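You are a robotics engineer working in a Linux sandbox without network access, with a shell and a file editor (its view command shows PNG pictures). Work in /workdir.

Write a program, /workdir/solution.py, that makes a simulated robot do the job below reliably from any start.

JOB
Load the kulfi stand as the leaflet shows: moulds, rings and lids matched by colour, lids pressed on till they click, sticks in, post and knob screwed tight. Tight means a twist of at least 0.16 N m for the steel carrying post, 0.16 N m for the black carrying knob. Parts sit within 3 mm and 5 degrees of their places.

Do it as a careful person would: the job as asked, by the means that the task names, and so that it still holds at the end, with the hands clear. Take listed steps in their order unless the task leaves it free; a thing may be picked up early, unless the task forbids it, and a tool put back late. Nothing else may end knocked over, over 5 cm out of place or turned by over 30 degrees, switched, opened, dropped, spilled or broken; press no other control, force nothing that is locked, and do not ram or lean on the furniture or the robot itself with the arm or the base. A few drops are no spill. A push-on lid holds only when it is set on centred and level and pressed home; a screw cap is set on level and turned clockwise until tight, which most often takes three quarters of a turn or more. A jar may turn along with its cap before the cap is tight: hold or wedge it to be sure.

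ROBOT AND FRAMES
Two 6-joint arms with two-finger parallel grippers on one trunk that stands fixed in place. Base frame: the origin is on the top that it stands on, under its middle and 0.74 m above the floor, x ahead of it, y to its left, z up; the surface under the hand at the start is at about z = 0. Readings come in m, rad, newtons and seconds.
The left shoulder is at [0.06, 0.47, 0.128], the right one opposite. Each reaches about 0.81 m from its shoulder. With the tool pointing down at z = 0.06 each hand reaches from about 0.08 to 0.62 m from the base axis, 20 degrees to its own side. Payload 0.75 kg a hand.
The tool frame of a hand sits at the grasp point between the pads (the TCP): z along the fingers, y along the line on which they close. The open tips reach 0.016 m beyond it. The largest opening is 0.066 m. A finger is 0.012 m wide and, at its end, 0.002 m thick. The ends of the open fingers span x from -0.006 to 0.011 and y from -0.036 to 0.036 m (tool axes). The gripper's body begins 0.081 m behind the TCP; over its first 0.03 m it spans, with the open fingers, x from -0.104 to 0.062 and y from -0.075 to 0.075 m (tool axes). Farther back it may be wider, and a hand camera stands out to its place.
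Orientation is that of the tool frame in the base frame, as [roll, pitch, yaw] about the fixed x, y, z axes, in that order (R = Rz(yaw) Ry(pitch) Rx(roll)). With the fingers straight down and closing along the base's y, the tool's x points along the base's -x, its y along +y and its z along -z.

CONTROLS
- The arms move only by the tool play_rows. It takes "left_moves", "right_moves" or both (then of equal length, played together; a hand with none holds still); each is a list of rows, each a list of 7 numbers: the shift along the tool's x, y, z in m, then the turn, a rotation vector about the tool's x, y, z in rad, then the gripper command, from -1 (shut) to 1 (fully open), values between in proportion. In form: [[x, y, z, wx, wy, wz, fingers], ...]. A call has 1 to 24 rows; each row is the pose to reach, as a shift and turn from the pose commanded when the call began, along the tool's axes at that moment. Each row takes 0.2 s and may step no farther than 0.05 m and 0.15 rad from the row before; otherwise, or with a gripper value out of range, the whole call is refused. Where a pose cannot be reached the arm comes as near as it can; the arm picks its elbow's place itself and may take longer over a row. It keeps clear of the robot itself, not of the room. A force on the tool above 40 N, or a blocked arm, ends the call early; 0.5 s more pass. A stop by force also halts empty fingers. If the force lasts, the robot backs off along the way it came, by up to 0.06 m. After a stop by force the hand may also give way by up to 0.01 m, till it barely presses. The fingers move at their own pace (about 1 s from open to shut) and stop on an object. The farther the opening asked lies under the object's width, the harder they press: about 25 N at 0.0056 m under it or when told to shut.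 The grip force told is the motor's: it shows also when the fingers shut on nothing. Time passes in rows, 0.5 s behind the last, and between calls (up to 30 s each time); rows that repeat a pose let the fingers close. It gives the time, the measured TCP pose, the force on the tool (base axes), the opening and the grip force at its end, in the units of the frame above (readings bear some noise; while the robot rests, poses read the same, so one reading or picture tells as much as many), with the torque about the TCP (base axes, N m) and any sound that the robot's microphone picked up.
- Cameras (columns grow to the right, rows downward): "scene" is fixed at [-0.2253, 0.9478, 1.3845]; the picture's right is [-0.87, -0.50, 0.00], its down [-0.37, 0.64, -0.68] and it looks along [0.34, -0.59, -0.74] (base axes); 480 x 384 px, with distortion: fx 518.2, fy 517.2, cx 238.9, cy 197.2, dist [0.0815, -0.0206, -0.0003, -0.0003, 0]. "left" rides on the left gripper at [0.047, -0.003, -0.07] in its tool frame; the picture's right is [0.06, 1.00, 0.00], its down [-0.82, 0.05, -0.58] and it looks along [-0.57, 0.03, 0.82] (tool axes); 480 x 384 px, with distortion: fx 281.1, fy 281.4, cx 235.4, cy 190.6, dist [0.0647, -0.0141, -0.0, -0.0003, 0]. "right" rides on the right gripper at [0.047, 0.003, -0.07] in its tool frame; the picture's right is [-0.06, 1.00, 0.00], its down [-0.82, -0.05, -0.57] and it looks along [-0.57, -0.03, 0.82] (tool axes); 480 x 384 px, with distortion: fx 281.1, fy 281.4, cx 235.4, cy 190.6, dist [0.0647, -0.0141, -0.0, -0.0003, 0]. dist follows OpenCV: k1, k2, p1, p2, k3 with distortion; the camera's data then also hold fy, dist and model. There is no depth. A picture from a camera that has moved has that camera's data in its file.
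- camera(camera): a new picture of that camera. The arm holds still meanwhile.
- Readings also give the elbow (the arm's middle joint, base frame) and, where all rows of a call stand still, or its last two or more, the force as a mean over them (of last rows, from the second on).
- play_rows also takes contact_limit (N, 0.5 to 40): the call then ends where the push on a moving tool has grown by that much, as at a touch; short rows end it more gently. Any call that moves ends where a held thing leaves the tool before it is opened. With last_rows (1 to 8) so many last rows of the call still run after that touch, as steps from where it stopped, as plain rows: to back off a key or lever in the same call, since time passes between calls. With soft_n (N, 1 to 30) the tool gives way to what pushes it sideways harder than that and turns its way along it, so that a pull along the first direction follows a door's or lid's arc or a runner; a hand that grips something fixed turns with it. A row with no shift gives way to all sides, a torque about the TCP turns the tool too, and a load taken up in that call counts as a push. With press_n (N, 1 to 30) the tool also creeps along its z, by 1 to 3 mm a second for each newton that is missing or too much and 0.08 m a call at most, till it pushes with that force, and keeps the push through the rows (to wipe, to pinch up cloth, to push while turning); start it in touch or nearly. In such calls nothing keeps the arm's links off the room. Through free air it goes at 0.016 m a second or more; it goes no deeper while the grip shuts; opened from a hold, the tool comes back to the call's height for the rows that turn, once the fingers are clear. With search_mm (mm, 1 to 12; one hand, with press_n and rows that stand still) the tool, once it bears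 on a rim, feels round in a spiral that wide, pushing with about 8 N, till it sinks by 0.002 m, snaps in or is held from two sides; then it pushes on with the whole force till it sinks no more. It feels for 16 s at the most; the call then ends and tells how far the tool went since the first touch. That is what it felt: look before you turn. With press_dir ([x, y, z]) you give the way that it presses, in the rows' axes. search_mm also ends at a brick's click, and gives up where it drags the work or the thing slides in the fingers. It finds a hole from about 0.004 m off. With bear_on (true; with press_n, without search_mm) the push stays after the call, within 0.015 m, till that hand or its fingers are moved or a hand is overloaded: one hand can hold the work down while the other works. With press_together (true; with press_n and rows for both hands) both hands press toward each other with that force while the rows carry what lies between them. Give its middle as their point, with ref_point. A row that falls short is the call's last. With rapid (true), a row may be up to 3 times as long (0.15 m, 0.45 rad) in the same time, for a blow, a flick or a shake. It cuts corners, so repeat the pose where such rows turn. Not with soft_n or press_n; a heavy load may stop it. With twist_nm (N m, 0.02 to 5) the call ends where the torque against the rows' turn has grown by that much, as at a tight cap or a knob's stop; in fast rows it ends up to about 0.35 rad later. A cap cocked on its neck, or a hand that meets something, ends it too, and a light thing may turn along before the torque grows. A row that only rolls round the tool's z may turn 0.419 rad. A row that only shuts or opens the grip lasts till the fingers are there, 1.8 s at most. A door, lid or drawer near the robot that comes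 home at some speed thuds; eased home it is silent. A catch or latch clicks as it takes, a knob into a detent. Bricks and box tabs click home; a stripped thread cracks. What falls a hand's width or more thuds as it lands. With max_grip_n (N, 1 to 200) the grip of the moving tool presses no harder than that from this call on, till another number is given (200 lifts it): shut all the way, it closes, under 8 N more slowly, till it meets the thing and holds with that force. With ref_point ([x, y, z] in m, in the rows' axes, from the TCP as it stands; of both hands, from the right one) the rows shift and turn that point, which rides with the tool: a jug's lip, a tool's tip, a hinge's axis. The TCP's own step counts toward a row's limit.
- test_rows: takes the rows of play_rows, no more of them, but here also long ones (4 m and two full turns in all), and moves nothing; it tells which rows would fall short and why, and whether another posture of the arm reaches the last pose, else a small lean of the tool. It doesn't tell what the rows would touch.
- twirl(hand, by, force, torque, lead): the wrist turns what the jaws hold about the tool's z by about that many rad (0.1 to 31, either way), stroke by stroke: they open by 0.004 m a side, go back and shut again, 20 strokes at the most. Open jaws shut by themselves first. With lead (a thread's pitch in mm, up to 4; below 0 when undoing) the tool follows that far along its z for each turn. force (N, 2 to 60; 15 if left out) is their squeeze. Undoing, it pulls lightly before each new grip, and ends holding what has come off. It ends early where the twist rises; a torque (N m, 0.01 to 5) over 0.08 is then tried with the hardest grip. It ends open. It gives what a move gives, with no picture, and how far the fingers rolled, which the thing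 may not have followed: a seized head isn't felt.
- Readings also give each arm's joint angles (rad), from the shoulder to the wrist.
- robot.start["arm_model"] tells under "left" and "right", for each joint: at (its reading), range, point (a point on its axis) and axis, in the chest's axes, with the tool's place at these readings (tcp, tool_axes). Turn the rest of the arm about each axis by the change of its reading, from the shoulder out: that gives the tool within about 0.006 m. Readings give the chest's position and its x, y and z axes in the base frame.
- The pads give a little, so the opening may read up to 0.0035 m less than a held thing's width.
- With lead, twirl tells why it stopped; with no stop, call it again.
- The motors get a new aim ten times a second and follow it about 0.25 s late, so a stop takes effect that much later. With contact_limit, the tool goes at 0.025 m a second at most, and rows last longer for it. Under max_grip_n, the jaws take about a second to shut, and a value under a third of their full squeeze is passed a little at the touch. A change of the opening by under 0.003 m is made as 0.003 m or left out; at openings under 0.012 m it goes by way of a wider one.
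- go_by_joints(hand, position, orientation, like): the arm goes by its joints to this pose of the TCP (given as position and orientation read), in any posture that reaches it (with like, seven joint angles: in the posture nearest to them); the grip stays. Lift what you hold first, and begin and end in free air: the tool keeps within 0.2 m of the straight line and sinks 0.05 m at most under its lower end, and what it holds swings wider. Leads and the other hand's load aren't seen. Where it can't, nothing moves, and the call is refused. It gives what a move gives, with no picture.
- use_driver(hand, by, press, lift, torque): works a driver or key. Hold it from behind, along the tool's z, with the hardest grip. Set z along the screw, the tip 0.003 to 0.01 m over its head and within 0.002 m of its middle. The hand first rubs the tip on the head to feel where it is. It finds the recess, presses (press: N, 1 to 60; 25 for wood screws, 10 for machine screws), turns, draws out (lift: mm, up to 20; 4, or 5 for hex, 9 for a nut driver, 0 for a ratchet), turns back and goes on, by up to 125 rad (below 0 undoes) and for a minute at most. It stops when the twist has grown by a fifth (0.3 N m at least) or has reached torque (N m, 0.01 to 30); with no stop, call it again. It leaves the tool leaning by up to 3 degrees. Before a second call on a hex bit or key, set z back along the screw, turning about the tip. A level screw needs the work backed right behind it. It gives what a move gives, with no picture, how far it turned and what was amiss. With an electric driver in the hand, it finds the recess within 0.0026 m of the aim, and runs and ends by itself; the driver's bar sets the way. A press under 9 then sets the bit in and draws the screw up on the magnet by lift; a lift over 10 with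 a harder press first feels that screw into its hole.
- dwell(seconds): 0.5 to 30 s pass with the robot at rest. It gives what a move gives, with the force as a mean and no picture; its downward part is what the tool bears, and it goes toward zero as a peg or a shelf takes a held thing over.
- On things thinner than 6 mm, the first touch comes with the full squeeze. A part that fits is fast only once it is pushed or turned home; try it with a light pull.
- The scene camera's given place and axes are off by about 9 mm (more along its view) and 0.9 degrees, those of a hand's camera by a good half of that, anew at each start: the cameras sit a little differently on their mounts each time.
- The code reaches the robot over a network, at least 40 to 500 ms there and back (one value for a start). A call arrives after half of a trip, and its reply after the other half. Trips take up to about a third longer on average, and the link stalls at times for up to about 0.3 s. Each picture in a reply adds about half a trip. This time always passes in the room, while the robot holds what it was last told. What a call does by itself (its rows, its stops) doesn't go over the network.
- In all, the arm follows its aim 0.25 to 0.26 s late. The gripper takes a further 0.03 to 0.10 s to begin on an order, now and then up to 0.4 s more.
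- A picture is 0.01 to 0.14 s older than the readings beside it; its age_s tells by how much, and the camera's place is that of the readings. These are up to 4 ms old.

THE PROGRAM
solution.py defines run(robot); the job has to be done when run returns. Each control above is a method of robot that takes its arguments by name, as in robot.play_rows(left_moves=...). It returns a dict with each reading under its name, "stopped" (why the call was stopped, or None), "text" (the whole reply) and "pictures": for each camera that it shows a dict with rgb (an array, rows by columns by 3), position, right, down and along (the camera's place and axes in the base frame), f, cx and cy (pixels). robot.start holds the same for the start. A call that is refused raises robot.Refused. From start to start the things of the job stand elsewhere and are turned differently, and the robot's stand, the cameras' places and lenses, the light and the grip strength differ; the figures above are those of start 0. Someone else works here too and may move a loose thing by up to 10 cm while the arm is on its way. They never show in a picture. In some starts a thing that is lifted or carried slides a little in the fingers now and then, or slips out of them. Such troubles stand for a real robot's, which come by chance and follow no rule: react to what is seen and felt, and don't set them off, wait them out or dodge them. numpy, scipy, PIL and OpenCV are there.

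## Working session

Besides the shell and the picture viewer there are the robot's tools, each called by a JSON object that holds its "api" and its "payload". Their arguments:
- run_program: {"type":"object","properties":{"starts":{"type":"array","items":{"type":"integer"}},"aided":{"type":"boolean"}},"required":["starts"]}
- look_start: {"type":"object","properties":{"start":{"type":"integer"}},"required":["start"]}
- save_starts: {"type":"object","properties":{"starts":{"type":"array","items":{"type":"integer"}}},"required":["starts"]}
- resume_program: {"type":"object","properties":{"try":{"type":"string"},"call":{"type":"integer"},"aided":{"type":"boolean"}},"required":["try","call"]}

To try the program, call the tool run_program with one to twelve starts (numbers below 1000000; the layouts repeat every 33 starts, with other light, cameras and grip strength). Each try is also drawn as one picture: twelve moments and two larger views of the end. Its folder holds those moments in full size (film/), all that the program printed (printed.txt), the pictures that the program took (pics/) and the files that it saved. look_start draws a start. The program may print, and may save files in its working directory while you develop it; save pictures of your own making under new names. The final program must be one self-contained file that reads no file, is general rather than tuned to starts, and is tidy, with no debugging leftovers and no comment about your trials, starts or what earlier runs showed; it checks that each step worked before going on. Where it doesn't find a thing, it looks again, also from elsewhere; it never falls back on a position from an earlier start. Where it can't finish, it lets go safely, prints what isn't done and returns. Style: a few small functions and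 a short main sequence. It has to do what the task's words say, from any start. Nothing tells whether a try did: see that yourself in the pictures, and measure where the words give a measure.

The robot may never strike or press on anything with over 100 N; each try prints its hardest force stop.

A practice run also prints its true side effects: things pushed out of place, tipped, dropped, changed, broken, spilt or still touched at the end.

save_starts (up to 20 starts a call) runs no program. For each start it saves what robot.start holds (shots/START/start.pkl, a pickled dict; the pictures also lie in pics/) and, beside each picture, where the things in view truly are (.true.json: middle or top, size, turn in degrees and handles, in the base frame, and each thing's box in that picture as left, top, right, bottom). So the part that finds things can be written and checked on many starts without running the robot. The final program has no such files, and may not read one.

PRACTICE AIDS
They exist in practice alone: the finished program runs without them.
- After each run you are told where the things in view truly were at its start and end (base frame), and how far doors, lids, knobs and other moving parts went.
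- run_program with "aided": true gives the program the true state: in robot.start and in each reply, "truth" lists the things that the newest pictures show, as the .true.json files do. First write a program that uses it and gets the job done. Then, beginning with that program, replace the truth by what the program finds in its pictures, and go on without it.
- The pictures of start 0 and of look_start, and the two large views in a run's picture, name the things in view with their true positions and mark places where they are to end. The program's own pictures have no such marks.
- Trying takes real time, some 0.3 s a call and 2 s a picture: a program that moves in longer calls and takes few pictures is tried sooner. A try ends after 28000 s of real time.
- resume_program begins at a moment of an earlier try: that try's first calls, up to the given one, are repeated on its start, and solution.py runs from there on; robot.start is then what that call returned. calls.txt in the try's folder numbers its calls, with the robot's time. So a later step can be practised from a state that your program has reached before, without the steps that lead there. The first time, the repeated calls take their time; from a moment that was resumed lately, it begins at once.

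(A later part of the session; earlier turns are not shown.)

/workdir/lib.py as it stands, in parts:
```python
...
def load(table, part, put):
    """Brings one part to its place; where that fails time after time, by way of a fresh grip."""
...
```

{"api": "run_program", "payload": {"starts": [429,432,435,438,441,444,447,450,453,456,459,461]}}

```text
start 429: the program ran to its end; ended at 1726 s after 1014 calls; force stops 0; side effects: none; picture: runs/044_start429/film.png
truly, at the start (base frame, m): kulfi stand middle [0.343, -0.012, 0.034], turned -90.0 degrees; red kulfi mould middle [0.413, 0.149, 0.054], turned -88.0 degrees; kulfi stick middle [0.489, -0.252, 0.051], turned -113.0 degrees; yellow kulfi mould middle [0.333, 0.28, 0.048], turned 24.0 degrees; kulfi stick middle [0.468, -0.302, 0.051], turned -113.0 degrees; green kulfi mould middle [0.488, 0.152, 0.054], turned -88.0 degrees; kulfi stick middle [0.446, -0.353, 0.051], turned -113.0 degrees; blue kulfi mould middle [0.167, 0.2, 0.048], turned -6.0 degrees; kulfi stick middle [0.544, -0.275, 0.051], turned -113.0 degrees; orange kulfi mould middle [0.41, 0.229, 0.054], turned -88.0 degrees; kulfi stick middle [0.523, -0.326, 0.051], turned -113.0 degrees; purple kulfi mould middle [0.485, 0.232, 0.054], turned -88.0 degrees; kulfi stick middle [0.501, -0.376, 0.051], turned -113.0 degrees; red mould lid middle [0.348, -0.324, 0.007], turned -21.0 degrees; yellow mould lid middle [0.221, -0.396, 0.007], turned -75.0 degrees; green mould lid middle [0.109, -0.129, 0.007], turned -42.0 degrees
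truly, at the end (base frame, m): kulfi stand middle [0.343, -0.014, 0.034], turned -91.0 degrees; red kulfi mould middle [0.342, -0.082, 0.056], turned -92.0 degrees; kulfi stick middle [0.401, -0.049, 0.101], turned -80.0 degrees; yellow kulfi mould middle [0.401, -0.048, 0.056], turned 1.0 degrees; kulfi stick middle [0.345, 0.053, 0.101], turned -75.0 degrees; green kulfi mould middle [0.403, 0.02, 0.056], turned -104.0 degrees; kulfi stick middle [0.403, 0.02, 0.101], turned -73.0 degrees; blue kulfi mould middle [0.345, 0.054, 0.056], turned 8.0 degrees; kulfi stick middle [0.343, -0.082, 0.101], turned -83.0 degrees; orange kulfi mould middle [0.285, 0.021, 0.056], turned -119.0 degrees; kulfi stick middle [0.284, 0.021, 0.101], turned -60.0 degrees; purple kulfi mould middle [0.283, -0.047, 0.056], turned -126.0 degrees; kulfi stick middle [0.284, -0.048, 0.101], turned -64.0 degrees; red mould lid middle [0.342, -0.082, 0.101], turned -9.0 degrees; yellow mould lid middle [0.401, -0.048, 0.101], turned -52.0 degrees; green mould lid middle [0.403, 0.02, 0.101], turned 8.0 degrees
Done. Twist on the post: 0.28 N m, on the knob: 0.27 N m.

start 432: the program ran to its end; ended at 1358 s after 837 calls; force stops 0; side effects: none; picture: runs/044_start432/film.png
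truly, at the start (base frame, m): kulfi stand middle [0.361, 0.05, 0.034], turned -90.0 degrees; red kulfi mould middle [0.356, 0.192, 0.048], turned 151.0 degrees; kulfi stick middle [0.421, -0.137, 0.051], turned -68.0 degrees; yellow kulfi mould middle [0.141, 0.213, 0.048], turned -40.0 degrees; kulfi stick middle [0.442, -0.188, 0.051], turned -68.0 degrees; green kulfi mould middle [0.445, 0.245, 0.054], turned -90.0 degrees; kulfi stick middle [0.462, -0.239, 0.051], turned -68.0 degrees; blue kulfi mould middle [0.278, 0.191, 0.048], turned 69.0 degrees; kulfi stick middle [0.477, -0.115, 0.051], turned -68.0 degrees; orange kulfi mould middle [0.254, 0.413, 0.048], turned -150.0 degrees; kulfi stick middle [0.497, -0.166, 0.051], turned -68.0 degrees; purple kulfi mould middle [0.445, 0.325, 0.054], turned -90.0 degrees; kulfi stick middle [0.518, -0.217, 0.051], turned -68.0 degrees; red mould lid middle [0.346, -0.216, 0.007], turned -85.0 degrees; yellow mould lid middle [0.202, -0.29, 0.007], turned 64.0 degrees; green mould lid middle [0.269, -0.098, 0.007], turned 24.0 degrees
truly, at the end (base frame, m): kulfi stand middle [0.36, 0.051, 0.034], turned -90.0 degrees; red kulfi mould middle [0.36, -0.016, 0.056], turned 135.0 degrees; kulfi stick middle [0.359, -0.017, 0.101], turned -53.0 degrees; yellow kulfi mould middle [0.419, 0.017, 0.056], turned -17.0 degrees; kulfi stick middle [0.302, 0.086, 0.101], turned -36.0 degrees; green kulfi mould middle [0.419, 0.085, 0.056], turned -90.0 degrees; kulfi stick middle [0.419, 0.085, 0.101], turned -71.0 degrees; blue kulfi mould middle [0.36, 0.12, 0.056], turned 70.0 degrees; kulfi stick middle [0.301, 0.018, 0.101], turned -41.0 degrees; orange kulfi mould middle [0.302, 0.086, 0.056], turned 169.0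 degrees; kulfi stick middle [0.419, 0.018, 0.101], turned -51.0 degrees; purple kulfi mould middle [0.301, 0.018, 0.056], turned -133.0 degrees; kulfi stick middle [0.361, 0.12, 0.101], turned -52.0 degrees; red mould lid middle [0.36, -0.016, 0.101], turned -105.0 degrees; yellow mould lid middle [0.419, 0.017, 0.101], turned -20.0 degrees; green mould lid middle [0.419, 0.085, 0.101], turned 12.0 degrees
Done. Twist on the post: 0.26 N m, on the knob: 0.24 N m.

start 435: the program ran to its end; ended at 1652 s after 882 calls; force stops 0; side effects: none; picture: runs/044_start435/film.png
truly, at the start (base frame, m): kulfi stand middle [0.247, -0.032, 0.034], turned -107.0 degrees; red kulfi mould middle [0.285, 0.154, 0.054], turned -86.0 degrees; kulfi stick middle [0.341, -0.233, 0.051], turned -70.0 degrees; yellow kulfi mould middle [0.127, 0.311, 0.048], turned 2.0 degrees; kulfi stick middle [0.359, -0.285, 0.051], turned -70.0 degrees; green kulfi mould middle [0.36, 0.159, 0.054], turned -86.0 degrees; kulfi stick middle [0.378, -0.337, 0.051], turned -70.0 degrees; blue kulfi mould middle [0.076, 0.063, 0.048], turned -164.0 degrees; kulfi stick middle [0.397, -0.213, 0.051], turned -70.0 degrees; orange kulfi mould middle [0.28, 0.234, 0.054], turned -86.0 degrees; kulfi stick middle [0.416, -0.265, 0.051], turned -70.0 degrees; purple kulfi mould middle [0.355, 0.239, 0.054], turned -86.0 degrees; kulfi stick middle [0.435, -0.316, 0.051], turned -70.0 degrees; red mould lid middle [0.271, -0.34, 0.007], turned 180.0 degrees; yellow mould lid middle [0.016, -0.222, 0.007], turned 69.0 degrees; green mould lid middle [0.065, -0.135, 0.007], turned 84.0 degrees
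truly, at the end (base frame, m): kulfi stand middle [0.184, 0.0, 0.034], turned -107.0 degrees; red kulfi mould middle [0.164, -0.065, 0.056], turned -111.0 degrees; kulfi stick middle [0.251, 0.015, 0.101], turned -40.0 degrees; yellow kulfi mould middle [0.23, -0.05, 0.056], turned 1.0 degrees; kulfi stick middle [0.138, 0.051, 0.101], turned -21.0 degrees; green kulfi mould middle [0.251, 0.015, 0.056], turned -107.0 degrees; kulfi stick middle [0.118, -0.015, 0.101], turned -8.0 degrees; blue kulfi mould middle [0.204, 0.066, 0.056], turned 109.0 degrees; kulfi stick middle [0.204, 0.066, 0.101], turned -28.0 degrees; orange kulfi mould middle [0.138, 0.051, 0.056], turned -117.0 degrees; kulfi stick middle [0.164, -0.064, 0.101], turned -22.0 degrees; purple kulfi mould middle [0.117, -0.014, 0.056], turned -131.0 degrees; kulfi stick middle [0.231, -0.049, 0.101], turned -24.0 degrees; red mould lid middle [0.164, -0.065, 0.101], turned -136.0 degrees; yellow mould lid middle [0.23, -0.05, 0.101], turned 20.0 degrees; green mould lid middle [0.251, 0.015, 0.101], turned 141.0 degrees
Done. Twist on the post: 0.29 N m, on the knob: 0.23 N m.

start 438: the program ran to its end; ended at 1806 s after 1124 calls; force stops 0; side effects: none; picture: runs/044_start438/film.png
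truly, at the start (base frame, m): kulfi stand middle [0.419, 0.05, 0.034], turned -95.0 degrees; red kulfi mould middle [0.387, 0.24, 0.054], turned -92.0 degrees; kulfi stick middle [0.454, -0.137, 0.051], turned -93.0 degrees; yellow kulfi mould middle [0.11, 0.227, 0.048], turned 5.0 degrees; kulfi stick middle [0.45, -0.191, 0.051], turned -93.0 degrees; green kulfi mould middle [0.462, 0.237, 0.054], turned -92.0 degrees; kulfi stick middle [0.448, -0.246, 0.051], turned -93.0 degrees; blue kulfi mould middle [0.212, 0.13, 0.048], turned 26.0 degrees; kulfi stick middle [0.513, -0.14, 0.051], turned -93.0 degrees; orange kulfi mould middle [0.39, 0.32, 0.054], turned -92.0 degrees; kulfi stick middle [0.51, -0.195, 0.051], turned -93.0 degrees; purple kulfi mould middle [0.465, 0.317, 0.054], turned -92.0 degrees; kulfi stick middle [0.507, -0.25, 0.051], turned -93.0 degrees; red mould lid middle [0.277, -0.202, 0.007], turned -129.0 degrees; yellow mould lid middle [0.097, -0.259, 0.007], turned 93.0 degrees; green mould lid middle [0.231, -0.022, 0.007], turned 167.0 degrees
truly, at the end (base frame, m): kulfi stand middle [0.419, 0.051, 0.034], turned -95.0 degrees; red kulfi mould middle [0.412, -0.017, 0.056], turned -75.0 degrees; kulfi stick middle [0.474, 0.01, 0.101], turned -86.0 degrees; yellow kulfi mould middle [0.475, 0.011, 0.056], turned 33.0 degrees; kulfi stick middle [0.363, 0.089, 0.101], turned -66.0 degrees; green kulfi mould middle [0.481, 0.079, 0.056], turned -88.0 degrees; kulfi stick middle [0.425, 0.12, 0.101], turned -85.0 degrees; blue kulfi mould middle [0.424, 0.119, 0.056], turned 49.0 degrees; kulfi stick middle [0.412, -0.017, 0.101], turned -74.0 degrees; orange kulfi mould middle [0.363, 0.089, 0.056], turned -103.0 degrees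; kulfi stick middle [0.357, 0.022, 0.101], turned -71.0 degrees; purple kulfi mould middle [0.357, 0.023, 0.056], turned -129.0 degrees; kulfi stick middle [0.481, 0.079, 0.101], turned -87.0 degrees; red mould lid middle [0.412, -0.017, 0.101], turned -162.0 degrees; yellow mould lid middle [0.475, 0.011, 0.101], turned 108.0 degrees; green mould lid middle [0.481, 0.079, 0.101], turned -165.0 degrees
Done. Twist on the post: 0.25 N m, on the knob: 0.23 N m.

start 441: the program ran to its end; ended at 1679 s after 931 calls; force stops 0; side effects: none; picture: runs/044_start441/film.png
truly, at the start (base frame, m): kulfi stand middle [0.32, 0.1, 0.034], turned -90.0 degrees; red kulfi mould middle [0.31, 0.239, 0.048], turned 63.0 degrees; kulfi stick middle [0.439, -0.106, 0.051], turned -112.0 degrees; yellow kulfi mould middle [0.074, 0.319, 0.048], turned -15.0 degrees; kulfi stick middle [0.419, -0.156, 0.051], turned -112.0 degrees; green kulfi mould middle [0.422, 0.244, 0.048], turned -105.0 degrees; kulfi stick middle [0.398, -0.207, 0.051], turned -112.0 degrees; blue kulfi mould middle [0.065, 0.191, 0.048], turned -160.0 degrees; kulfi stick middle [0.495, -0.128, 0.051], turned -112.0 degrees; orange kulfi mould middle [0.345, 0.382, 0.054], turned -93.0 degrees; kulfi stick middle [0.474, -0.179, 0.051], turned -112.0 degrees; purple kulfi mould middle [0.42, 0.377, 0.054], turned -93.0 degrees; kulfi stick middle [0.453, -0.23, 0.051], turned -112.0 degrees; red mould lid middle [0.302, -0.163, 0.007], turned -105.0 degrees; yellow mould lid middle [0.096, -0.294, 0.007], turned 18.0 degrees; green mould lid middle [0.12, 0.062, 0.007], turned 158.0 degrees
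truly, at the end (base frame, m): kulfi stand middle [0.301, 0.101, 0.034], turned -94.0 degrees; red kulfi mould middle [0.297, 0.032, 0.056], turned 44.0 degrees; kulfi stick middle [0.294, 0.152, 0.1], turned -153.0 degrees; yellow kulfi mould middle [0.358, 0.063, 0.056], turned 24.0 degrees; kulfi stick middle [0.357, 0.063, 0.101], turned -74.0 degrees; green kulfi mould middle [0.362, 0.126, 0.057], turned -118.0 degrees; kulfi stick middle [0.248, 0.125, 0.101], turned -81.0 degrees; blue kulfi mould middle [0.303, 0.165, 0.058], turned -117.0 degrees; kulfi stick middle [0.297, 0.033, 0.101], turned -86.0 degrees; kulfi stick middle [0.24, 0.069, 0.101], turned -81.0 degrees; purple kulfi mould middle [0.24, 0.07, 0.056], turned -150.0 degrees; kulfi stick middle [0.361, 0.113, 0.1], turned -87.0 degrees; red mould lid middle [0.297, 0.032, 0.101], turned -96.0 degrees; yellow mould lid middle [0.358, 0.063, 0.101], turned -6.0 degrees; green mould lid middle [0.361, 0.113, 0.101], turned -166.0 degrees; blue mould lid middle [0.294, 0.153, 0.101], turned 142.0 degrees
Done. Twist on the post: 0.30 N m, on the knob: 0.25 N m.

start 444: the program ran to its end; ended at 1379 s after 863 calls; force stops 0; side effects: none; picture: runs/044_start444/film.png
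truly, at the start (base frame, m): kulfi stand middle [0.382, -0.067, 0.034], turned -92.0 degrees; red kulfi mould middle [0.451, 0.082, 0.048], turned 52.0 degrees; kulfi stick middle [0.457, -0.277, 0.051], turned -71.0 degrees; yellow kulfi mould middle [0.352, 0.262, 0.048], turned 160.0 degrees; kulfi stick middle [0.474, -0.329, 0.051], turned -71.0 degrees; green kulfi mould middle [0.526, 0.14, 0.054], turned -87.0 degrees; kulfi stick middle [0.492, -0.381, 0.051], turned -71.0 degrees; blue kulfi mould middle [0.184, 0.164, 0.048], turned -122.0 degrees; kulfi stick middle [0.514, -0.258, 0.051], turned -71.0 degrees; orange kulfi mould middle [0.447, 0.215, 0.054], turned -87.0 degrees; kulfi stick middle [0.531, -0.31, 0.051], turned -71.0 degrees; purple kulfi mould middle [0.522, 0.22, 0.054], turned -87.0 degrees; kulfi stick middle [0.549, -0.362, 0.051], turned -71.0 degrees; red mould lid middle [0.367, -0.293, 0.007], turned 39.0 degrees; yellow mould lid middle [0.115, -0.29, 0.007], turned 18.0 degrees; green mould lid middle [0.187, -0.179, 0.007], turned -148.0 degrees
truly, at the end (base frame, m): kulfi stand middle [0.382, -0.068, 0.034], turned -92.0 degrees; red kulfi mould middle [0.38, -0.136, 0.056], turned -2.0 degrees; kulfi stick middle [0.442, -0.036, 0.101], turned -50.0 degrees; yellow kulfi mould middle [0.44, -0.104, 0.056], turned 80.0 degrees; kulfi stick middle [0.322, -0.1, 0.101], turned -36.0 degrees; green kulfi mould middle [0.442, -0.036, 0.056], turned -89.0 degrees; kulfi stick middle [0.38, -0.136, 0.101], turned -35.0 degrees; blue kulfi mould middle [0.384, -0.001, 0.056], turned -109.0 degrees; kulfi stick middle [0.383, -0.001, 0.101], turned -47.0 degrees; orange kulfi mould middle [0.324, -0.032, 0.056], turned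 -116.0 degrees; kulfi stick middle [0.324, -0.032, 0.101], turned -30.0 degrees; purple kulfi mould middle [0.321, -0.1, 0.056], turned -125.0 degrees; kulfi stick middle [0.44, -0.104, 0.101], turned -36.0 degrees; red mould lid middle [0.38, -0.136, 0.101], turned 21.0 degrees; yellow mould lid middle [0.44, -0.104, 0.101], turned -12.0 degrees; green mould lid middle [0.442, -0.036, 0.101], turned -166.0 degrees
Done. Twist on the post: 0.33 N m, on the knob: 0.26 N m.

start 447: the program ran to its end; ended at 1447 s after 857 calls; force stops 0; side effects: none; picture: runs/044_start447/film.png
truly, at the start (base frame, m): kulfi stand middle [0.409, 0.077, 0.034], turned -79.0 degrees; red kulfi mould middle [0.37, 0.245, 0.054], turned -90.0 degrees; kulfi stick middle [0.482, -0.118, 0.051], turned -97.0 degrees; yellow kulfi mould middle [0.2, 0.369, 0.048], turned -92.0 degrees; kulfi stick middle [0.475, -0.173, 0.051], turned -97.0 degrees; green kulfi mould middle [0.445, 0.245, 0.054], turned -90.0 degrees; blue kulfi mould middle [0.137, 0.242, 0.048], turned -53.0 degrees; kulfi stick middle [0.541, -0.125, 0.051], turned -97.0 degrees; orange kulfi mould middle [0.414, 0.397, 0.048], turned 118.0 degrees; kulfi stick middle [0.535, -0.18, 0.051], turned -97.0 degrees; purple kulfi mould middle [0.445, 0.325, 0.054], turned -90.0 degrees; kulfi stick middle [0.528, -0.234, 0.051], turned -97.0 degrees; red mould lid middle [0.38, -0.232, 0.007], turned -105.0 degrees; yellow mould lid middle [0.089, -0.279, 0.007], turned -107.0 degrees; green mould lid middle [0.214, -0.014, 0.007], turned -167.0 degrees; orange mould lid middle [0.385, -0.109, 0.007], turned -108.0 degrees
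truly, at the end (base frame, m): kulfi stand middle [0.402, 0.084, 0.034], turned -80.0 degrees; red kulfi mould middle [0.413, 0.017, 0.056], turned -108.0 degrees; yellow kulfi mould middle [0.466, 0.061, 0.056], turned -101.0 degrees; kulfi stick middle [0.466, 0.061, 0.101], turned -94.0 degrees; green kulfi mould middle [0.453, 0.129, 0.056], turned -102.0 degrees; kulfi stick middle [0.454, 0.129, 0.101], turned -91.0 degrees; kulfi stick middle [0.349, 0.04, 0.101], turned -67.0 degrees; kulfi stick middle [0.413, 0.018, 0.101], turned -74.0 degrees; purple kulfi mould middle [0.349, 0.04, 0.056], turned -128.0 degrees; red mould lid middle [0.413, 0.017, 0.101], turned -90.0 degrees; yellow mould lid middle [0.466, 0.061, 0.101], turned -75.0 degrees; green mould lid middle [0.453, 0.129, 0.101], turned -136.0 degrees; blue mould lid middle [0.389, 0.151, 0.101], turned 85.0 degrees; orange mould lid middle [0.337, 0.107, 0.101], turned -94.0 degrees; purple mould lid middle [0.349, 0.04, 0.101], turned 118.0 degrees; steel carrying post middle [0.402, 0.084, 0.112], turned -107.0 degrees
Done. Twist on the post: 0.29 N m, on the knob: 0.27 N m.

start 450: the program ran to its end; ended at 1737 s after 1007 calls; force stops 0; side effects: none; picture: runs/044_start450/film.png
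truly, at the start (base frame, m): kulfi stand middle [0.365, -0.015, 0.034], turned -89.0 degrees; red kulfi mould middle [0.334, 0.185, 0.054], turned -85.0 degrees; kulfi stick middle [0.442, -0.176, 0.051], turned -92.0 degrees; yellow kulfi mould middle [0.07, 0.203, 0.048], turned -179.0 degrees; kulfi stick middle [0.44, -0.231, 0.051], turned -92.0 degrees; green kulfi mould middle [0.409, 0.191, 0.054], turned -85.0 degrees; kulfi stick middle [0.438, -0.286, 0.051], turned -92.0 degrees; blue kulfi mould middle [0.247, 0.126, 0.048], turned -168.0 degrees; kulfi stick middle [0.502, -0.178, 0.051], turned -92.0 degrees; orange kulfi mould middle [0.329, 0.349, 0.048], turned -137.0 degrees; kulfi stick middle [0.5, -0.233, 0.051], turned -92.0 degrees; purple kulfi mould middle [0.402, 0.271, 0.054], turned -85.0 degrees; kulfi stick middle [0.497, -0.288, 0.051], turned -92.0 degrees; red mould lid middle [0.292, -0.237, 0.007], turned -78.0 degrees; yellow mould lid middle [0.14, -0.281, 0.007], turned -154.0 degrees; green mould lid middle [0.103, -0.082, 0.007], turned -40.0 degrees
truly, at the end (base frame, m): kulfi stand middle [0.365, -0.015, 0.034], turned -89.0 degrees; red kulfi mould middle [0.366, -0.084, 0.056], turned -144.0 degrees; kulfi stick middle [0.425, -0.048, 0.101], turned -75.0 degrees; yellow kulfi mould middle [0.425, -0.048, 0.056], turned -143.0 degrees; kulfi stick middle [0.363, 0.053, 0.101], turned -64.0 degrees; green kulfi mould middle [0.423, 0.019, 0.056], turned -97.0 degrees; kulfi stick middle [0.423, 0.019, 0.101], turned -70.0 degrees; blue kulfi mould middle [0.364, 0.053, 0.056], turned -159.0 degrees; kulfi stick middle [0.306, -0.051, 0.101], turned -65.0 degrees; orange kulfi mould middle [0.305, 0.017, 0.056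], turned -175.0 degrees; kulfi stick middle [0.366, -0.084, 0.101], turned -74.0 degrees; purple kulfi mould middle [0.306, -0.051, 0.056], turned -121.0 degrees; kulfi stick middle [0.305, 0.016, 0.101], turned -68.0 degrees; red mould lid middle [0.366, -0.084, 0.101], turned -105.0 degrees; yellow mould lid middle [0.425, -0.048, 0.101], turned -171.0 degrees; green mould lid middle [0.423, 0.019, 0.101], turned 28.0 degrees
Done. Twist on the post: 0.26 N m, on the knob: 0.24 N m.

start 453: the program ran to its end; ended at 1487 s after 843 calls; force stops 0; side effects: none; picture: runs/044_start453/film.png
truly, at the start (base frame, m): kulfi stand middle [0.235, -0.067, 0.034], turned -94.0 degrees; red kulfi mould middle [0.27, 0.145, 0.054], turned -90.0 degrees; kulfi stick middle [0.363, -0.231, 0.051], turned -103.0 degrees; yellow kulfi mould middle [-0.003, 0.154, 0.048], turned -11.0 degrees; kulfi stick middle [0.351, -0.284, 0.051], turned -103.0 degrees; green kulfi mould middle [0.45, 0.053, 0.048], turned 129.0 degrees; kulfi stick middle [0.339, -0.338, 0.051], turned -103.0 degrees; blue kulfi mould middle [0.117, 0.141, 0.048], turned 102.0 degrees; kulfi stick middle [0.422, -0.244, 0.051], turned -103.0 degrees; orange kulfi mould middle [0.357, 0.326, 0.048], turned -80.0 degrees; kulfi stick middle [0.41, -0.297, 0.051], turned -103.0 degrees; purple kulfi mould middle [0.345, 0.225, 0.054], turned -90.0 degrees; kulfi stick middle [0.398, -0.351, 0.051], turned -103.0 degrees; red mould lid middle [0.242, -0.312, 0.007], turned -94.0 degrees; yellow mould lid middle [0.215, -0.418, 0.007], turned -176.0 degrees; green mould lid middle [0.038, -0.16, 0.007], turned 109.0 degrees
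truly, at the end (base frame, m): kulfi stand middle [0.235, -0.067, 0.034], turned -95.0 degrees; red kulfi mould middle [0.229, -0.136, 0.056], turned -109.0 degrees; kulfi stick middle [0.24, 0.0, 0.101], turned -78.0 degrees; yellow kulfi mould middle [0.291, -0.106, 0.056], turned 21.0 degrees; kulfi stick middle [0.18, -0.028, 0.101], turned -57.0 degrees; green kulfi mould middle [0.297, -0.038, 0.056], turned 111.0 degrees; kulfi stick middle [0.297, -0.039, 0.101], turned -65.0 degrees; blue kulfi mould middle [0.241, 0.0, 0.056], turned 113.0 degrees; kulfi stick middle [0.229, -0.136, 0.101], turned -81.0 degrees; orange kulfi mould middle [0.18, -0.028, 0.056], turned -132.0 degrees; kulfi stick middle [0.174, -0.097, 0.101], turned -53.0 degrees; purple kulfi mould middle [0.174, -0.097, 0.056], turned -127.0 degrees; kulfi stick middle [0.291, -0.106, 0.101], turned -63.0 degrees; red mould lid middle [0.229, -0.136, 0.101], turned -73.0 degrees; yellow mould lid middle [0.291, -0.106, 0.101], turned -137.0 degrees; green mould lid middle [0.297, -0.038, 0.101], turned 94.0 degrees
Done. Twist on the post: 0.23 N m, on the knob: 0.30 N m.

start 456: the program ran to its end; ended at 1604 s after 860 calls; force stops 0; side effects: none; picture: runs/044_start456/film.png
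truly, at the start (base frame, m): kulfi stand middle [0.363, 0.044, 0.034], turned -91.0 degrees; red kulfi mould middle [0.311, 0.231, 0.054], turned 162.0 degrees; kulfi stick middle [0.452, -0.16, 0.051], turned -74.0 degrees; yellow kulfi mould middle [0.203, 0.388, 0.048], turned -83.0 degrees; kulfi stick middle [0.467, -0.213, 0.051], turned -74.0 degrees; green kulfi mould middle [0.486, 0.186, 0.048], turned -88.0 degrees; kulfi stick middle [0.482, -0.266, 0.051], turned -74.0 degrees; blue kulfi mould middle [0.225, 0.253, 0.048], turned -53.0 degrees; kulfi stick middle [0.51, -0.144, 0.051], turned -74.0 degrees; orange kulfi mould middle [0.383, 0.315, 0.054], turned -87.0 degrees; kulfi stick middle [0.525, -0.197, 0.051], turned -74.0 degrees; purple kulfi mould middle [0.457, 0.318, 0.054], turned -87.0 degrees; kulfi stick middle [0.54, -0.25, 0.051], turned -74.0 degrees; red mould lid middle [0.332, -0.244, 0.007], turned -142.0 degrees; yellow mould lid middle [0.227, -0.289, 0.007], turned -32.0 degrees; green mould lid middle [0.233, -0.108, 0.007], turned -73.0 degrees
truly, at the end (base frame, m): kulfi stand middle [0.362, 0.045, 0.034], turned -90.0 degrees; red kulfi mould middle [0.362, -0.022, 0.056], turned -179.0 degrees; kulfi stick middle [0.423, 0.08, 0.101], turned -54.0 degrees; yellow kulfi mould middle [0.421, 0.011, 0.056], turned -104.0 degrees; kulfi stick middle [0.363, 0.113, 0.101], turned -40.0 degrees; green kulfi mould middle [0.422, 0.079, 0.056], turned -100.0 degrees; kulfi stick middle [0.304, 0.012, 0.101], turned -38.0 degrees; kulfi stick middle [0.421, 0.011, 0.101], turned -53.0 degrees; orange kulfi mould middle [0.304, 0.08, 0.056], turned -119.0 degrees; kulfi stick middle [0.304, 0.079, 0.101], turned -35.0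 degrees; purple kulfi mould middle [0.304, 0.011, 0.056], turned -131.0 degrees; kulfi stick middle [0.362, -0.022, 0.101], turned -39.0 degrees; red mould lid middle [0.362, -0.022, 0.101], turned -178.0 degrees; yellow mould lid middle [0.421, 0.011, 0.101], turned -25.0 degrees; green mould lid middle [0.422, 0.079, 0.101], turned -62.0 degrees; blue mould lid middle [0.363, 0.113, 0.101], turned -172.0 degrees
Done. Twist on the post: 0.27 N m, on the knob: 0.30 N m.

start 459: the program ran to its end; ended at 1481 s after 884 calls; force stops 0; side effects: none; picture: runs/044_start459/film.png
truly, at the start (base frame, m): kulfi stand middle [0.385, -0.04, 0.034], turned -109.0 degrees; red kulfi mould middle [0.391, 0.143, 0.054], turned -90.0 degrees; kulfi stick middle [0.46, -0.269, 0.051], turned -101.0 degrees; yellow kulfi mould middle [0.204, 0.246, 0.048], turned 147.0 degrees; kulfi stick middle [0.449, -0.323, 0.051], turned -101.0 degrees; green kulfi mould middle [0.466, 0.142, 0.054], turned -90.0 degrees; kulfi stick middle [0.439, -0.377, 0.051], turned -101.0 degrees; kulfi stick middle [0.519, -0.28, 0.051], turned -101.0 degrees; orange kulfi mould middle [0.341, 0.303, 0.048], turned 43.0 degrees; kulfi stick middle [0.508, -0.334, 0.051], turned -101.0 degrees; purple kulfi mould middle [0.467, 0.222, 0.054], turned -90.0 degrees; kulfi stick middle [0.498, -0.388, 0.051], turned -101.0 degrees; red mould lid middle [0.354, -0.341, 0.007], turned -77.0 degrees; yellow mould lid middle [0.17, -0.369, 0.007], turned -105.0 degrees; green mould lid middle [0.149, -0.138, 0.007], turned -64.0 degrees; blue mould lid middle [0.297, -0.426, 0.007], turned -104.0 degrees
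truly, at the end (base frame, m): kulfi stand middle [0.371, -0.04, 0.034], turned -102.0 degrees; red kulfi mould middle [0.356, -0.107, 0.056], turned -150.0 degrees; kulfi stick middle [0.32, 0.005, 0.101], turned -58.0 degrees; yellow kulfi mould middle [0.421, -0.087, 0.056], turned 98.0 degrees; kulfi stick middle [0.437, -0.019, 0.101], turned -80.0 degrees; green kulfi mould middle [0.436, -0.02, 0.056], turned -81.0 degrees; kulfi stick middle [0.385, 0.026, 0.101], turned -77.0 degrees; blue kulfi mould middle [0.385, 0.026, 0.056], turned 152.0 degrees; kulfi stick middle [0.355, -0.107, 0.101], turned -66.0 degrees; orange kulfi mould middle [0.32, 0.005, 0.056], turned 23.0 degrees; kulfi stick middle [0.306, -0.061, 0.101], turned -53.0 degrees; purple kulfi mould middle [0.306, -0.061, 0.056], turned -115.0 degrees; kulfi stick middle [0.421, -0.086, 0.101], turned -57.0 degrees; red mould lid middle [0.356, -0.107, 0.101], turned -28.0 degrees; yellow mould lid middle [0.421, -0.087, 0.101], turned -97.0 degrees; green mould lid middle [0.436, -0.02, 0.101], turned -51.0 degrees
Done. Twist on the post: 0.29 N m, on the knob: 0.27 N m.

start 461: the program ran to its end; ended at 1558 s after 884 calls; force stops 0; side effects: none; picture: runs/044_start461/film.png
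truly, at the start (base frame, m): kulfi stand middle [0.306, -0.088, 0.034], turned -67.0 degrees; red kulfi mould middle [0.334, 0.107, 0.054], turned -89.0 degrees; kulfi stick middle [0.408, -0.297, 0.051], turned -85.0 degrees; yellow kulfi mould middle [0.087, 0.178, 0.048], turned 167.0 degrees; kulfi stick middle [0.412, -0.352, 0.051], turned -85.0 degrees; green kulfi mould middle [0.409, 0.108, 0.054], turned -89.0 degrees; kulfi stick middle [0.416, -0.407, 0.051], turned -85.0 degrees; blue kulfi mould middle [0.102, 0.006, 0.048], turned -142.0 degrees; kulfi stick middle [0.467, -0.293, 0.051], turned -85.0 degrees; orange kulfi mould middle [0.318, 0.24, 0.048], turned -78.0 degrees; kulfi stick middle [0.472, -0.347, 0.051], turned -85.0 degrees; purple kulfi mould middle [0.407, 0.188, 0.054], turned -89.0 degrees; kulfi stick middle [0.476, -0.402, 0.051], turned -85.0 degrees; red mould lid middle [0.241, -0.363, 0.007], turned -98.0 degrees; yellow mould lid middle [0.213, -0.492, 0.007], turned 12.0 degrees; green mould lid middle [0.104, -0.191, 0.007], turned -92.0 degrees
truly, at the end (base frame, m): kulfi stand middle [0.297, -0.094, 0.034], turned -64.0 degrees; red kulfi mould middle [0.326, -0.154, 0.056], turned -100.0 degrees; kulfi stick middle [0.229, -0.09, 0.101], turned -43.0 degrees; yellow kulfi mould middle [0.364, -0.099, 0.056], turned 146.0 degrees; kulfi stick middle [0.364, -0.099, 0.101], turned -49.0 degrees; green kulfi mould middle [0.335, -0.037, 0.056], turned -99.0 degrees; kulfi stick middle [0.335, -0.038, 0.101], turned -22.0 degrees; blue kulfi mould middle [0.266, -0.033, 0.056], turned -126.0 degrees; kulfi stick middle [0.259, -0.152, 0.101], turned -47.0 degrees; orange kulfi mould middle [0.229, -0.089,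 0.056], turned -109.0 degrees; kulfi stick middle [0.326, -0.155, 0.101], turned -45.0 degrees; purple kulfi mould middle [0.259, -0.151, 0.056], turned -165.0 degrees; kulfi stick middle [0.267, -0.033, 0.101], turned -32.0 degrees; red mould lid middle [0.326, -0.154, 0.101], turned -95.0 degrees; yellow mould lid middle [0.364, -0.099, 0.101], turned 90.0 degrees; green mould lid middle [0.335, -0.037, 0.101], turned -112.0 degrees
Done. Twist on the post: 0.30 N m, on the knob: 0.26 N m.
```

View /workdir/runs/044_start441/film.png

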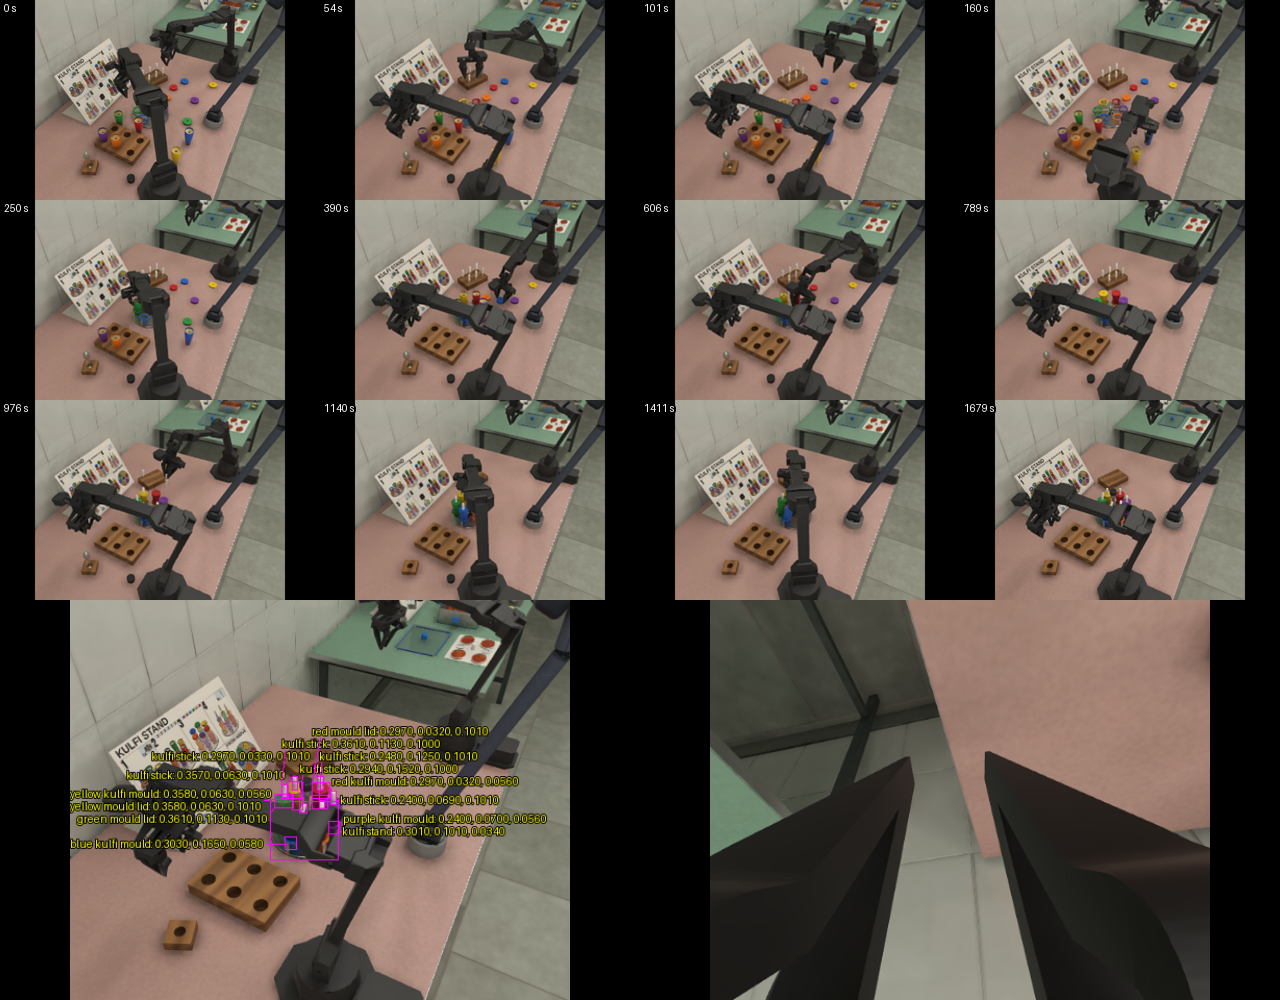

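```bash
cd /workdir; ls runs/044_start441 runs/044_start441/film; ls runs/044_start441/pics | wc -l; ls runs/044_start441/pics | tail -8; wc -l runs/044_start441/calls.txt; tail -150 runs/044_start441/calls.txt | cut -c1-130 | awk 'NR%4==0'
```

```text
runs/044_start441:
calls.txt
film
film.png
pics
printed.txt
solution.py

runs/044_start441/film:
00_0s.png
01_54s.png
02_101s.png
03_160s.png
04_250s.png
05_390s.png
06_606s.png
07_789s.png
08_976s.png
09_1140s.png
10_1411s.png
11_1679s.png
420
929_left.json
929_left.png
940_left.json
940_left.png
952_left.json
952_left.png
966_left.json
966_left.png
931 runs/044_start441/calls.txt
785 1335.8 s camera
789 1340.6 s play_rows
793 1346.4 s play_rows
797 1350.9 s camera
801 1371.9 s play_rows
805 1380.3 s play_rows
809 1390.5 s play_rows
813 1402.0 s play_rows
817 1415.6 s play_rows
821 1428.2 s play_rows
825 1433.0 s play_rows
829 1443.8 s play_rows
833 1456.3 s play_rows
837 1465.0 s play_rows
841 1478.4 s play_rows
845 1490.9 s play_rows
849 1496.5 s play_rows
853 1511.7 s play_rows
857 1524.8 s play_rows
861 1539.8 s play_rows
865 1552.2 s play_rows
869 1558.0 s play_rows
873 1573.3 s play_rows
877 1586.4 s play_rows
881 1590.9 s play_rows
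885 1605.1 s play_rows
889 1618.7 s play_rows
893 1622.9 s play_rows
897 1630.5 s play_rows
901 1639.0 s dwell
905 1645.9 s play_rows
909 1650.6 s dwell
913 1655.0 s dwell
917 1659.2 s play_rows
921 1663.7 s dwell
925 1668.0 s dwell
929 1672.8 s play_rows
```

```bash
cd /workdir && cat > t20.py <<'EOF'
import sys,glob,cv2,numpy as np,os
run=sys.argv[1]; fs=sorted(glob.glob(f'runs/{run}/pics/*.png'),key=lambda f:int(os.path.basename(f).split('_')[0]))
a,b=int(sys.argv[2]),int(sys.argv[3]); fs=[f for f in fs if a<=int(os.path.basename(f).split('_')[0])<=b]
print([os.path.basename(f)[:-4] for f in fs])
n=int(sys.argv[4]) if len(sys.argv)>4 else 20; w=int(sys.argv[5]) if len(sys.argv)>5 else 5
fs=[fs[i] for i in np.linspace(0,len(fs)-1,min(n,len(fs))).round().astype(int)]
W=1600//w; ims=[cv2.putText(cv2.resize(cv2.imread(f),(W,W*4//5),interpolation=cv2.INTER_AREA),os.path.basename(f)[:-4],(3,16),0,0.6,(255,255,255),2) for f in fs]
ims+=[0*ims[0]]*(-len(ims)%w)
cv2.imwrite('v/a.png',np.vstack([np.hstack(ims[i:i+w]) for i in range(0,len(ims),w)]))
EOF
python3 t20.py 044_start441 540 1000 25; cat runs/044_start441/pics/966_left.json | head -c 900
```

```text
['546_left', '548_left', '556_left', '559_left', '562_left', '578_left', '581_right', '583_right', '589_right', '592_right', '601_right', '603_right', '605_right', '611_right', '614_right', '625_right', '628_right', '630_right', '636_right', '639_right', '647_right', '649_right', '651_right', '658_right', '661_right', '669_right', '671_right', '673_right', '679_right', '682_right', '697_right', '700_left', '702_left', '708_left', '711_left', '723_left', '726_left', '740_left', '752_left', '765_left', '778_left', '791_left', '793_left', '798_left', '801_left', '816_left', '831_left', '833_left', '835_left', '842_left', '845_left',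 '858_left', '861_left', '864_left', '869_left', '872_left', '884_left', '897_left', '909_left', '919_left', '929_left', '940_left', '952_left', '966_left']
{"position": [0.2668, 0.1297, 0.2518], "right": [0.8233, 0.5673, 0.0196], "down": [0.4266, -0.6411, 0.638], "along": [0.3745, -0.517, -0.7698], "f": 281.1, "cx": 235.4, "cy": 190.6, "fy": 281.4, "dist": [0.0647, -0.0141, -0.0, -0.0003, 0], "model": "radial", "age_s": 0.039}
```

View /workdir/v/a.png

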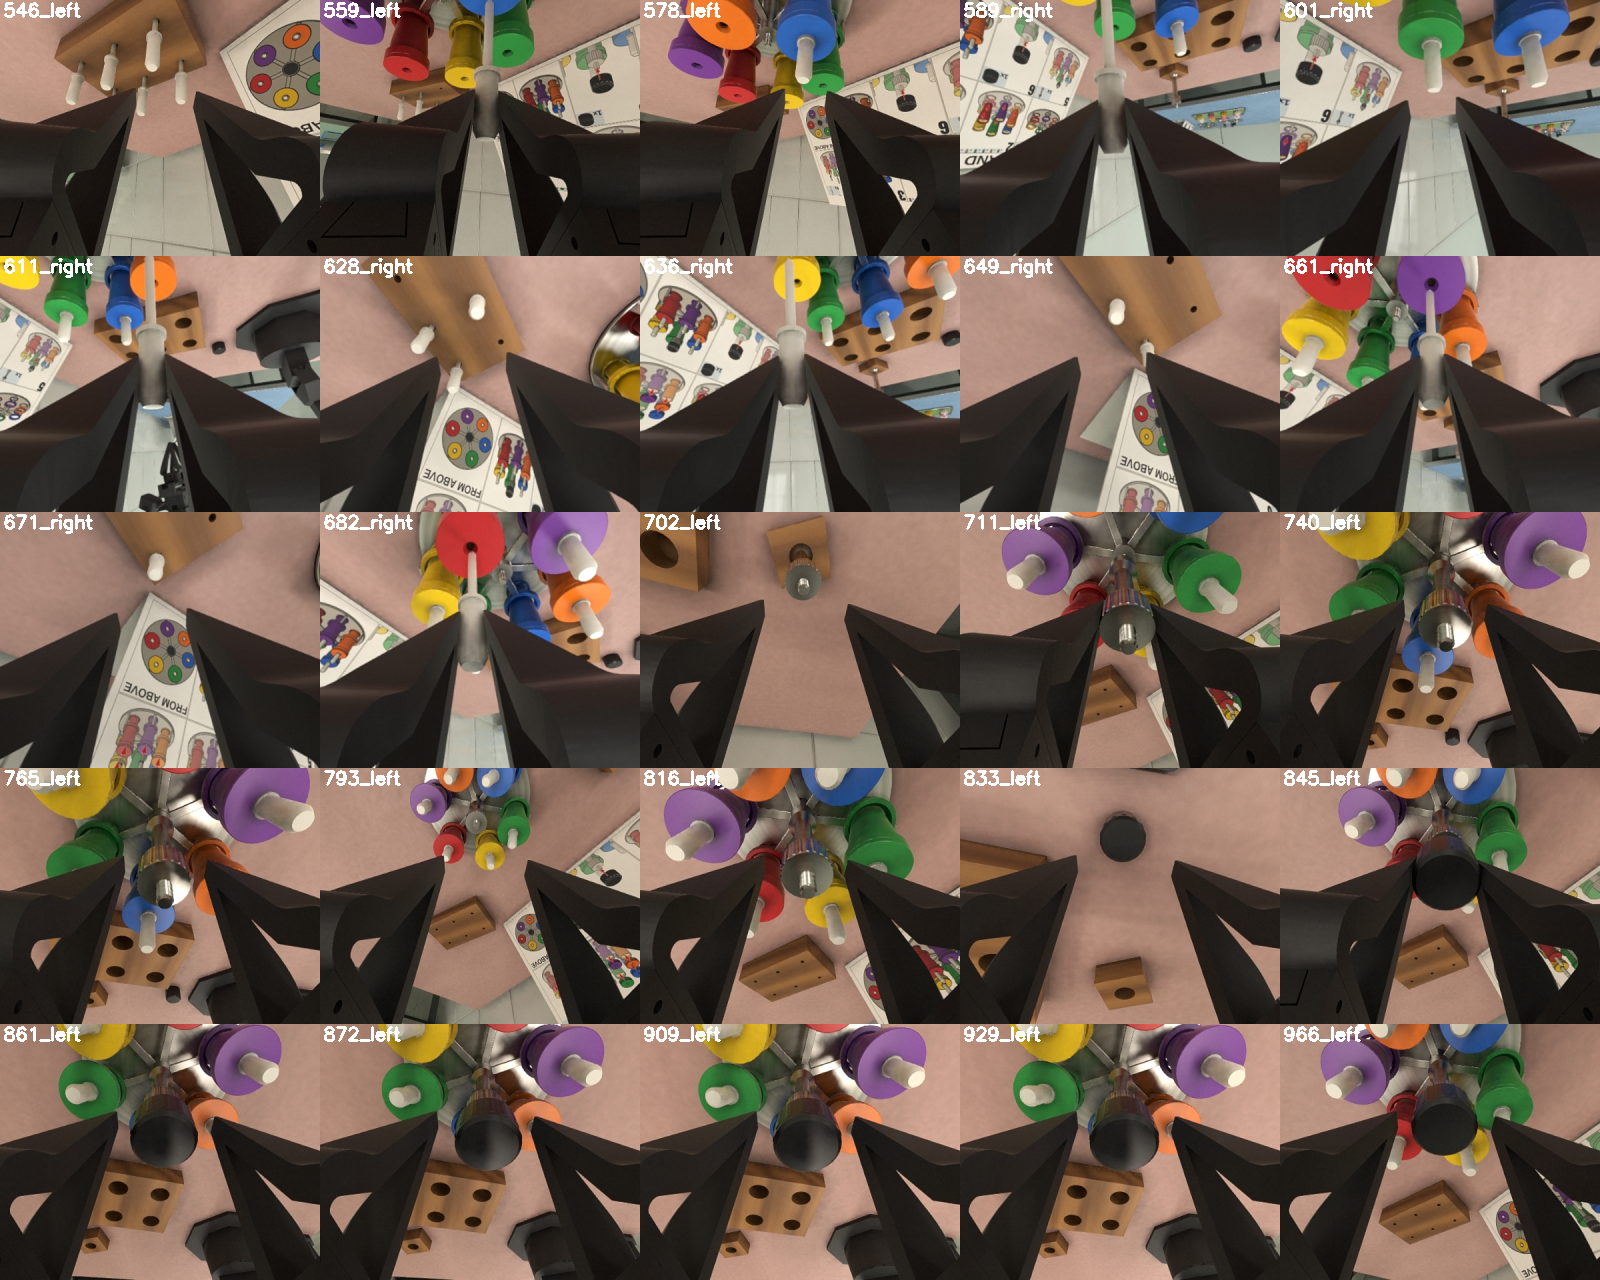

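```bash
cd /workdir && python3 t20.py 044_start441 723 816 12 4; python3 - <<'EOF'
import json,glob,os
for i in (723,726,740,752,765,778,791,793,798,801,816):
    j=json.load(open(f'runs/044_start441/pics/{i}_left.json')); print(i,j['position'],j['along'])
EOF
grep -n camera runs/044_start441/calls.txt | tail -34 | tr '\n' ' '; sed -n 715,775p runs/044_start441/calls.txt | awk '{printf "%s:%s%s ",$1,$2,substr($4,1,1)}'
```

```text
['723_left', '726_left', '740_left', '752_left', '765_left', '778_left', '791_left', '793_left', '798_left', '801_left', '816_left']
723 [0.2834, 0.126, 0.2725] [0.3889, -0.4697, -0.7926]
726 [0.3197, 0.0435, 0.2332] [-0.0829, 0.5249, -0.8472]
740 [0.3219, 0.0497, 0.2322] [-0.0896, 0.5363, -0.8392]
752 [0.3218, 0.0523, 0.2324] [-0.093, 0.5356, -0.8393]
765 [0.3224, 0.0532, 0.2287] [-0.0921, 0.5338, -0.8406]
778 [0.3221, 0.0536, 0.2296] [-0.0821, 0.5274, -0.8456]
791 [0.2931, 0.1322, 0.2486] [0.4034, -0.5169, -0.755]
793 [0.2646, 0.1377, 0.3842] [0.3807, -0.4798, -0.7905]
798 [0.2639, 0.1212, 0.2658] [0.3664, -0.4872, -0.7927]
801 [0.3003, 0.0441, 0.2273] [-0.0634, 0.5296, -0.8459]
816 [0.2675, 0.1278, 0.226] [0.3601, -0.5185, -0.7755]
641:641 1027.7 s camera 644:644 1035.1 s camera 646:646 1036.7 s camera 652:652 1048.4 s camera 655:655 1052.3 s camera 667:667 1068.4 s camera 670:670 1076.2 s camera 683:683 1109.5 s camera 694:694 1140.7 s camera 707:707 1173.1 s camera 719:719 1204.8 s camera 732:732 1238.5 s camera 734:734 1244.8 s camera 739:739 1255.6 s camera 742:742 1267.1 s camera 756:756 1291.1 s camera 771:771 1313.8 s camera 773:773 1316.6 s camera 775:775 1318.3 s camera 782:782 1331.2 s camera 785:785 1335.8 s camera 797:797 1350.9 s camera 800:800 1362.2 s camera 803:803 1374.0 s camera 808:808 1384.8 s camera 811:811 1396.0 s camera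 822:822 1428.3 s camera 835:835 1461.2 s camera 846:846 1491.1 s camera 856:856 1521.9 s camera 866:866 1552.4 s camera 876:876 1583.5 s camera 888:888 1615.5 s camera 902:902 1639.2 s camera 715:1193.2p 716:1194.5p 717:1200.0p 718:1204.6p 719:1204.8c 720:1206.3p 721:1207.6p 722:1208.8p 723:1216.8p 724:1224.4p 725:1225.7p 726:1227.2p 727:1232.8p 728:1235.1p 729:1236.0p 730:1237.2d 731:1238.4d 732:1238.5c 733:1244.6p 734:1244.8c 735:1250.3p 736:1251.4p 737:1253.1p 738:1255.5p 739:1255.6c 740:1261.8p 741:1266.9p 742:1267.1c 743:1271.8p 744:1272.7p 745:1273.6p 746:1274.9p 747:1276.2p 748:1277.4p 749:1278.7p 750:1279.8p 751:1285.6p 752:1287.7p 753:1288.5p 754:1289.7d 755:1290.9d 756:1291.1c 757:1294.4p 758:1295.3p 759:1296.2p 760:1297.5p 761:1298.8p 762:1299.7p 763:1300.9d 764:1302.1d 765:1303.4p 766:1304.7p 767:1306.0p 768:1307.0p 769:1309.0p 770:1313.6p 771:1313.8c 772:1316.5p 773:1316.6c 774:1318.1p 775:1318.3c 
```

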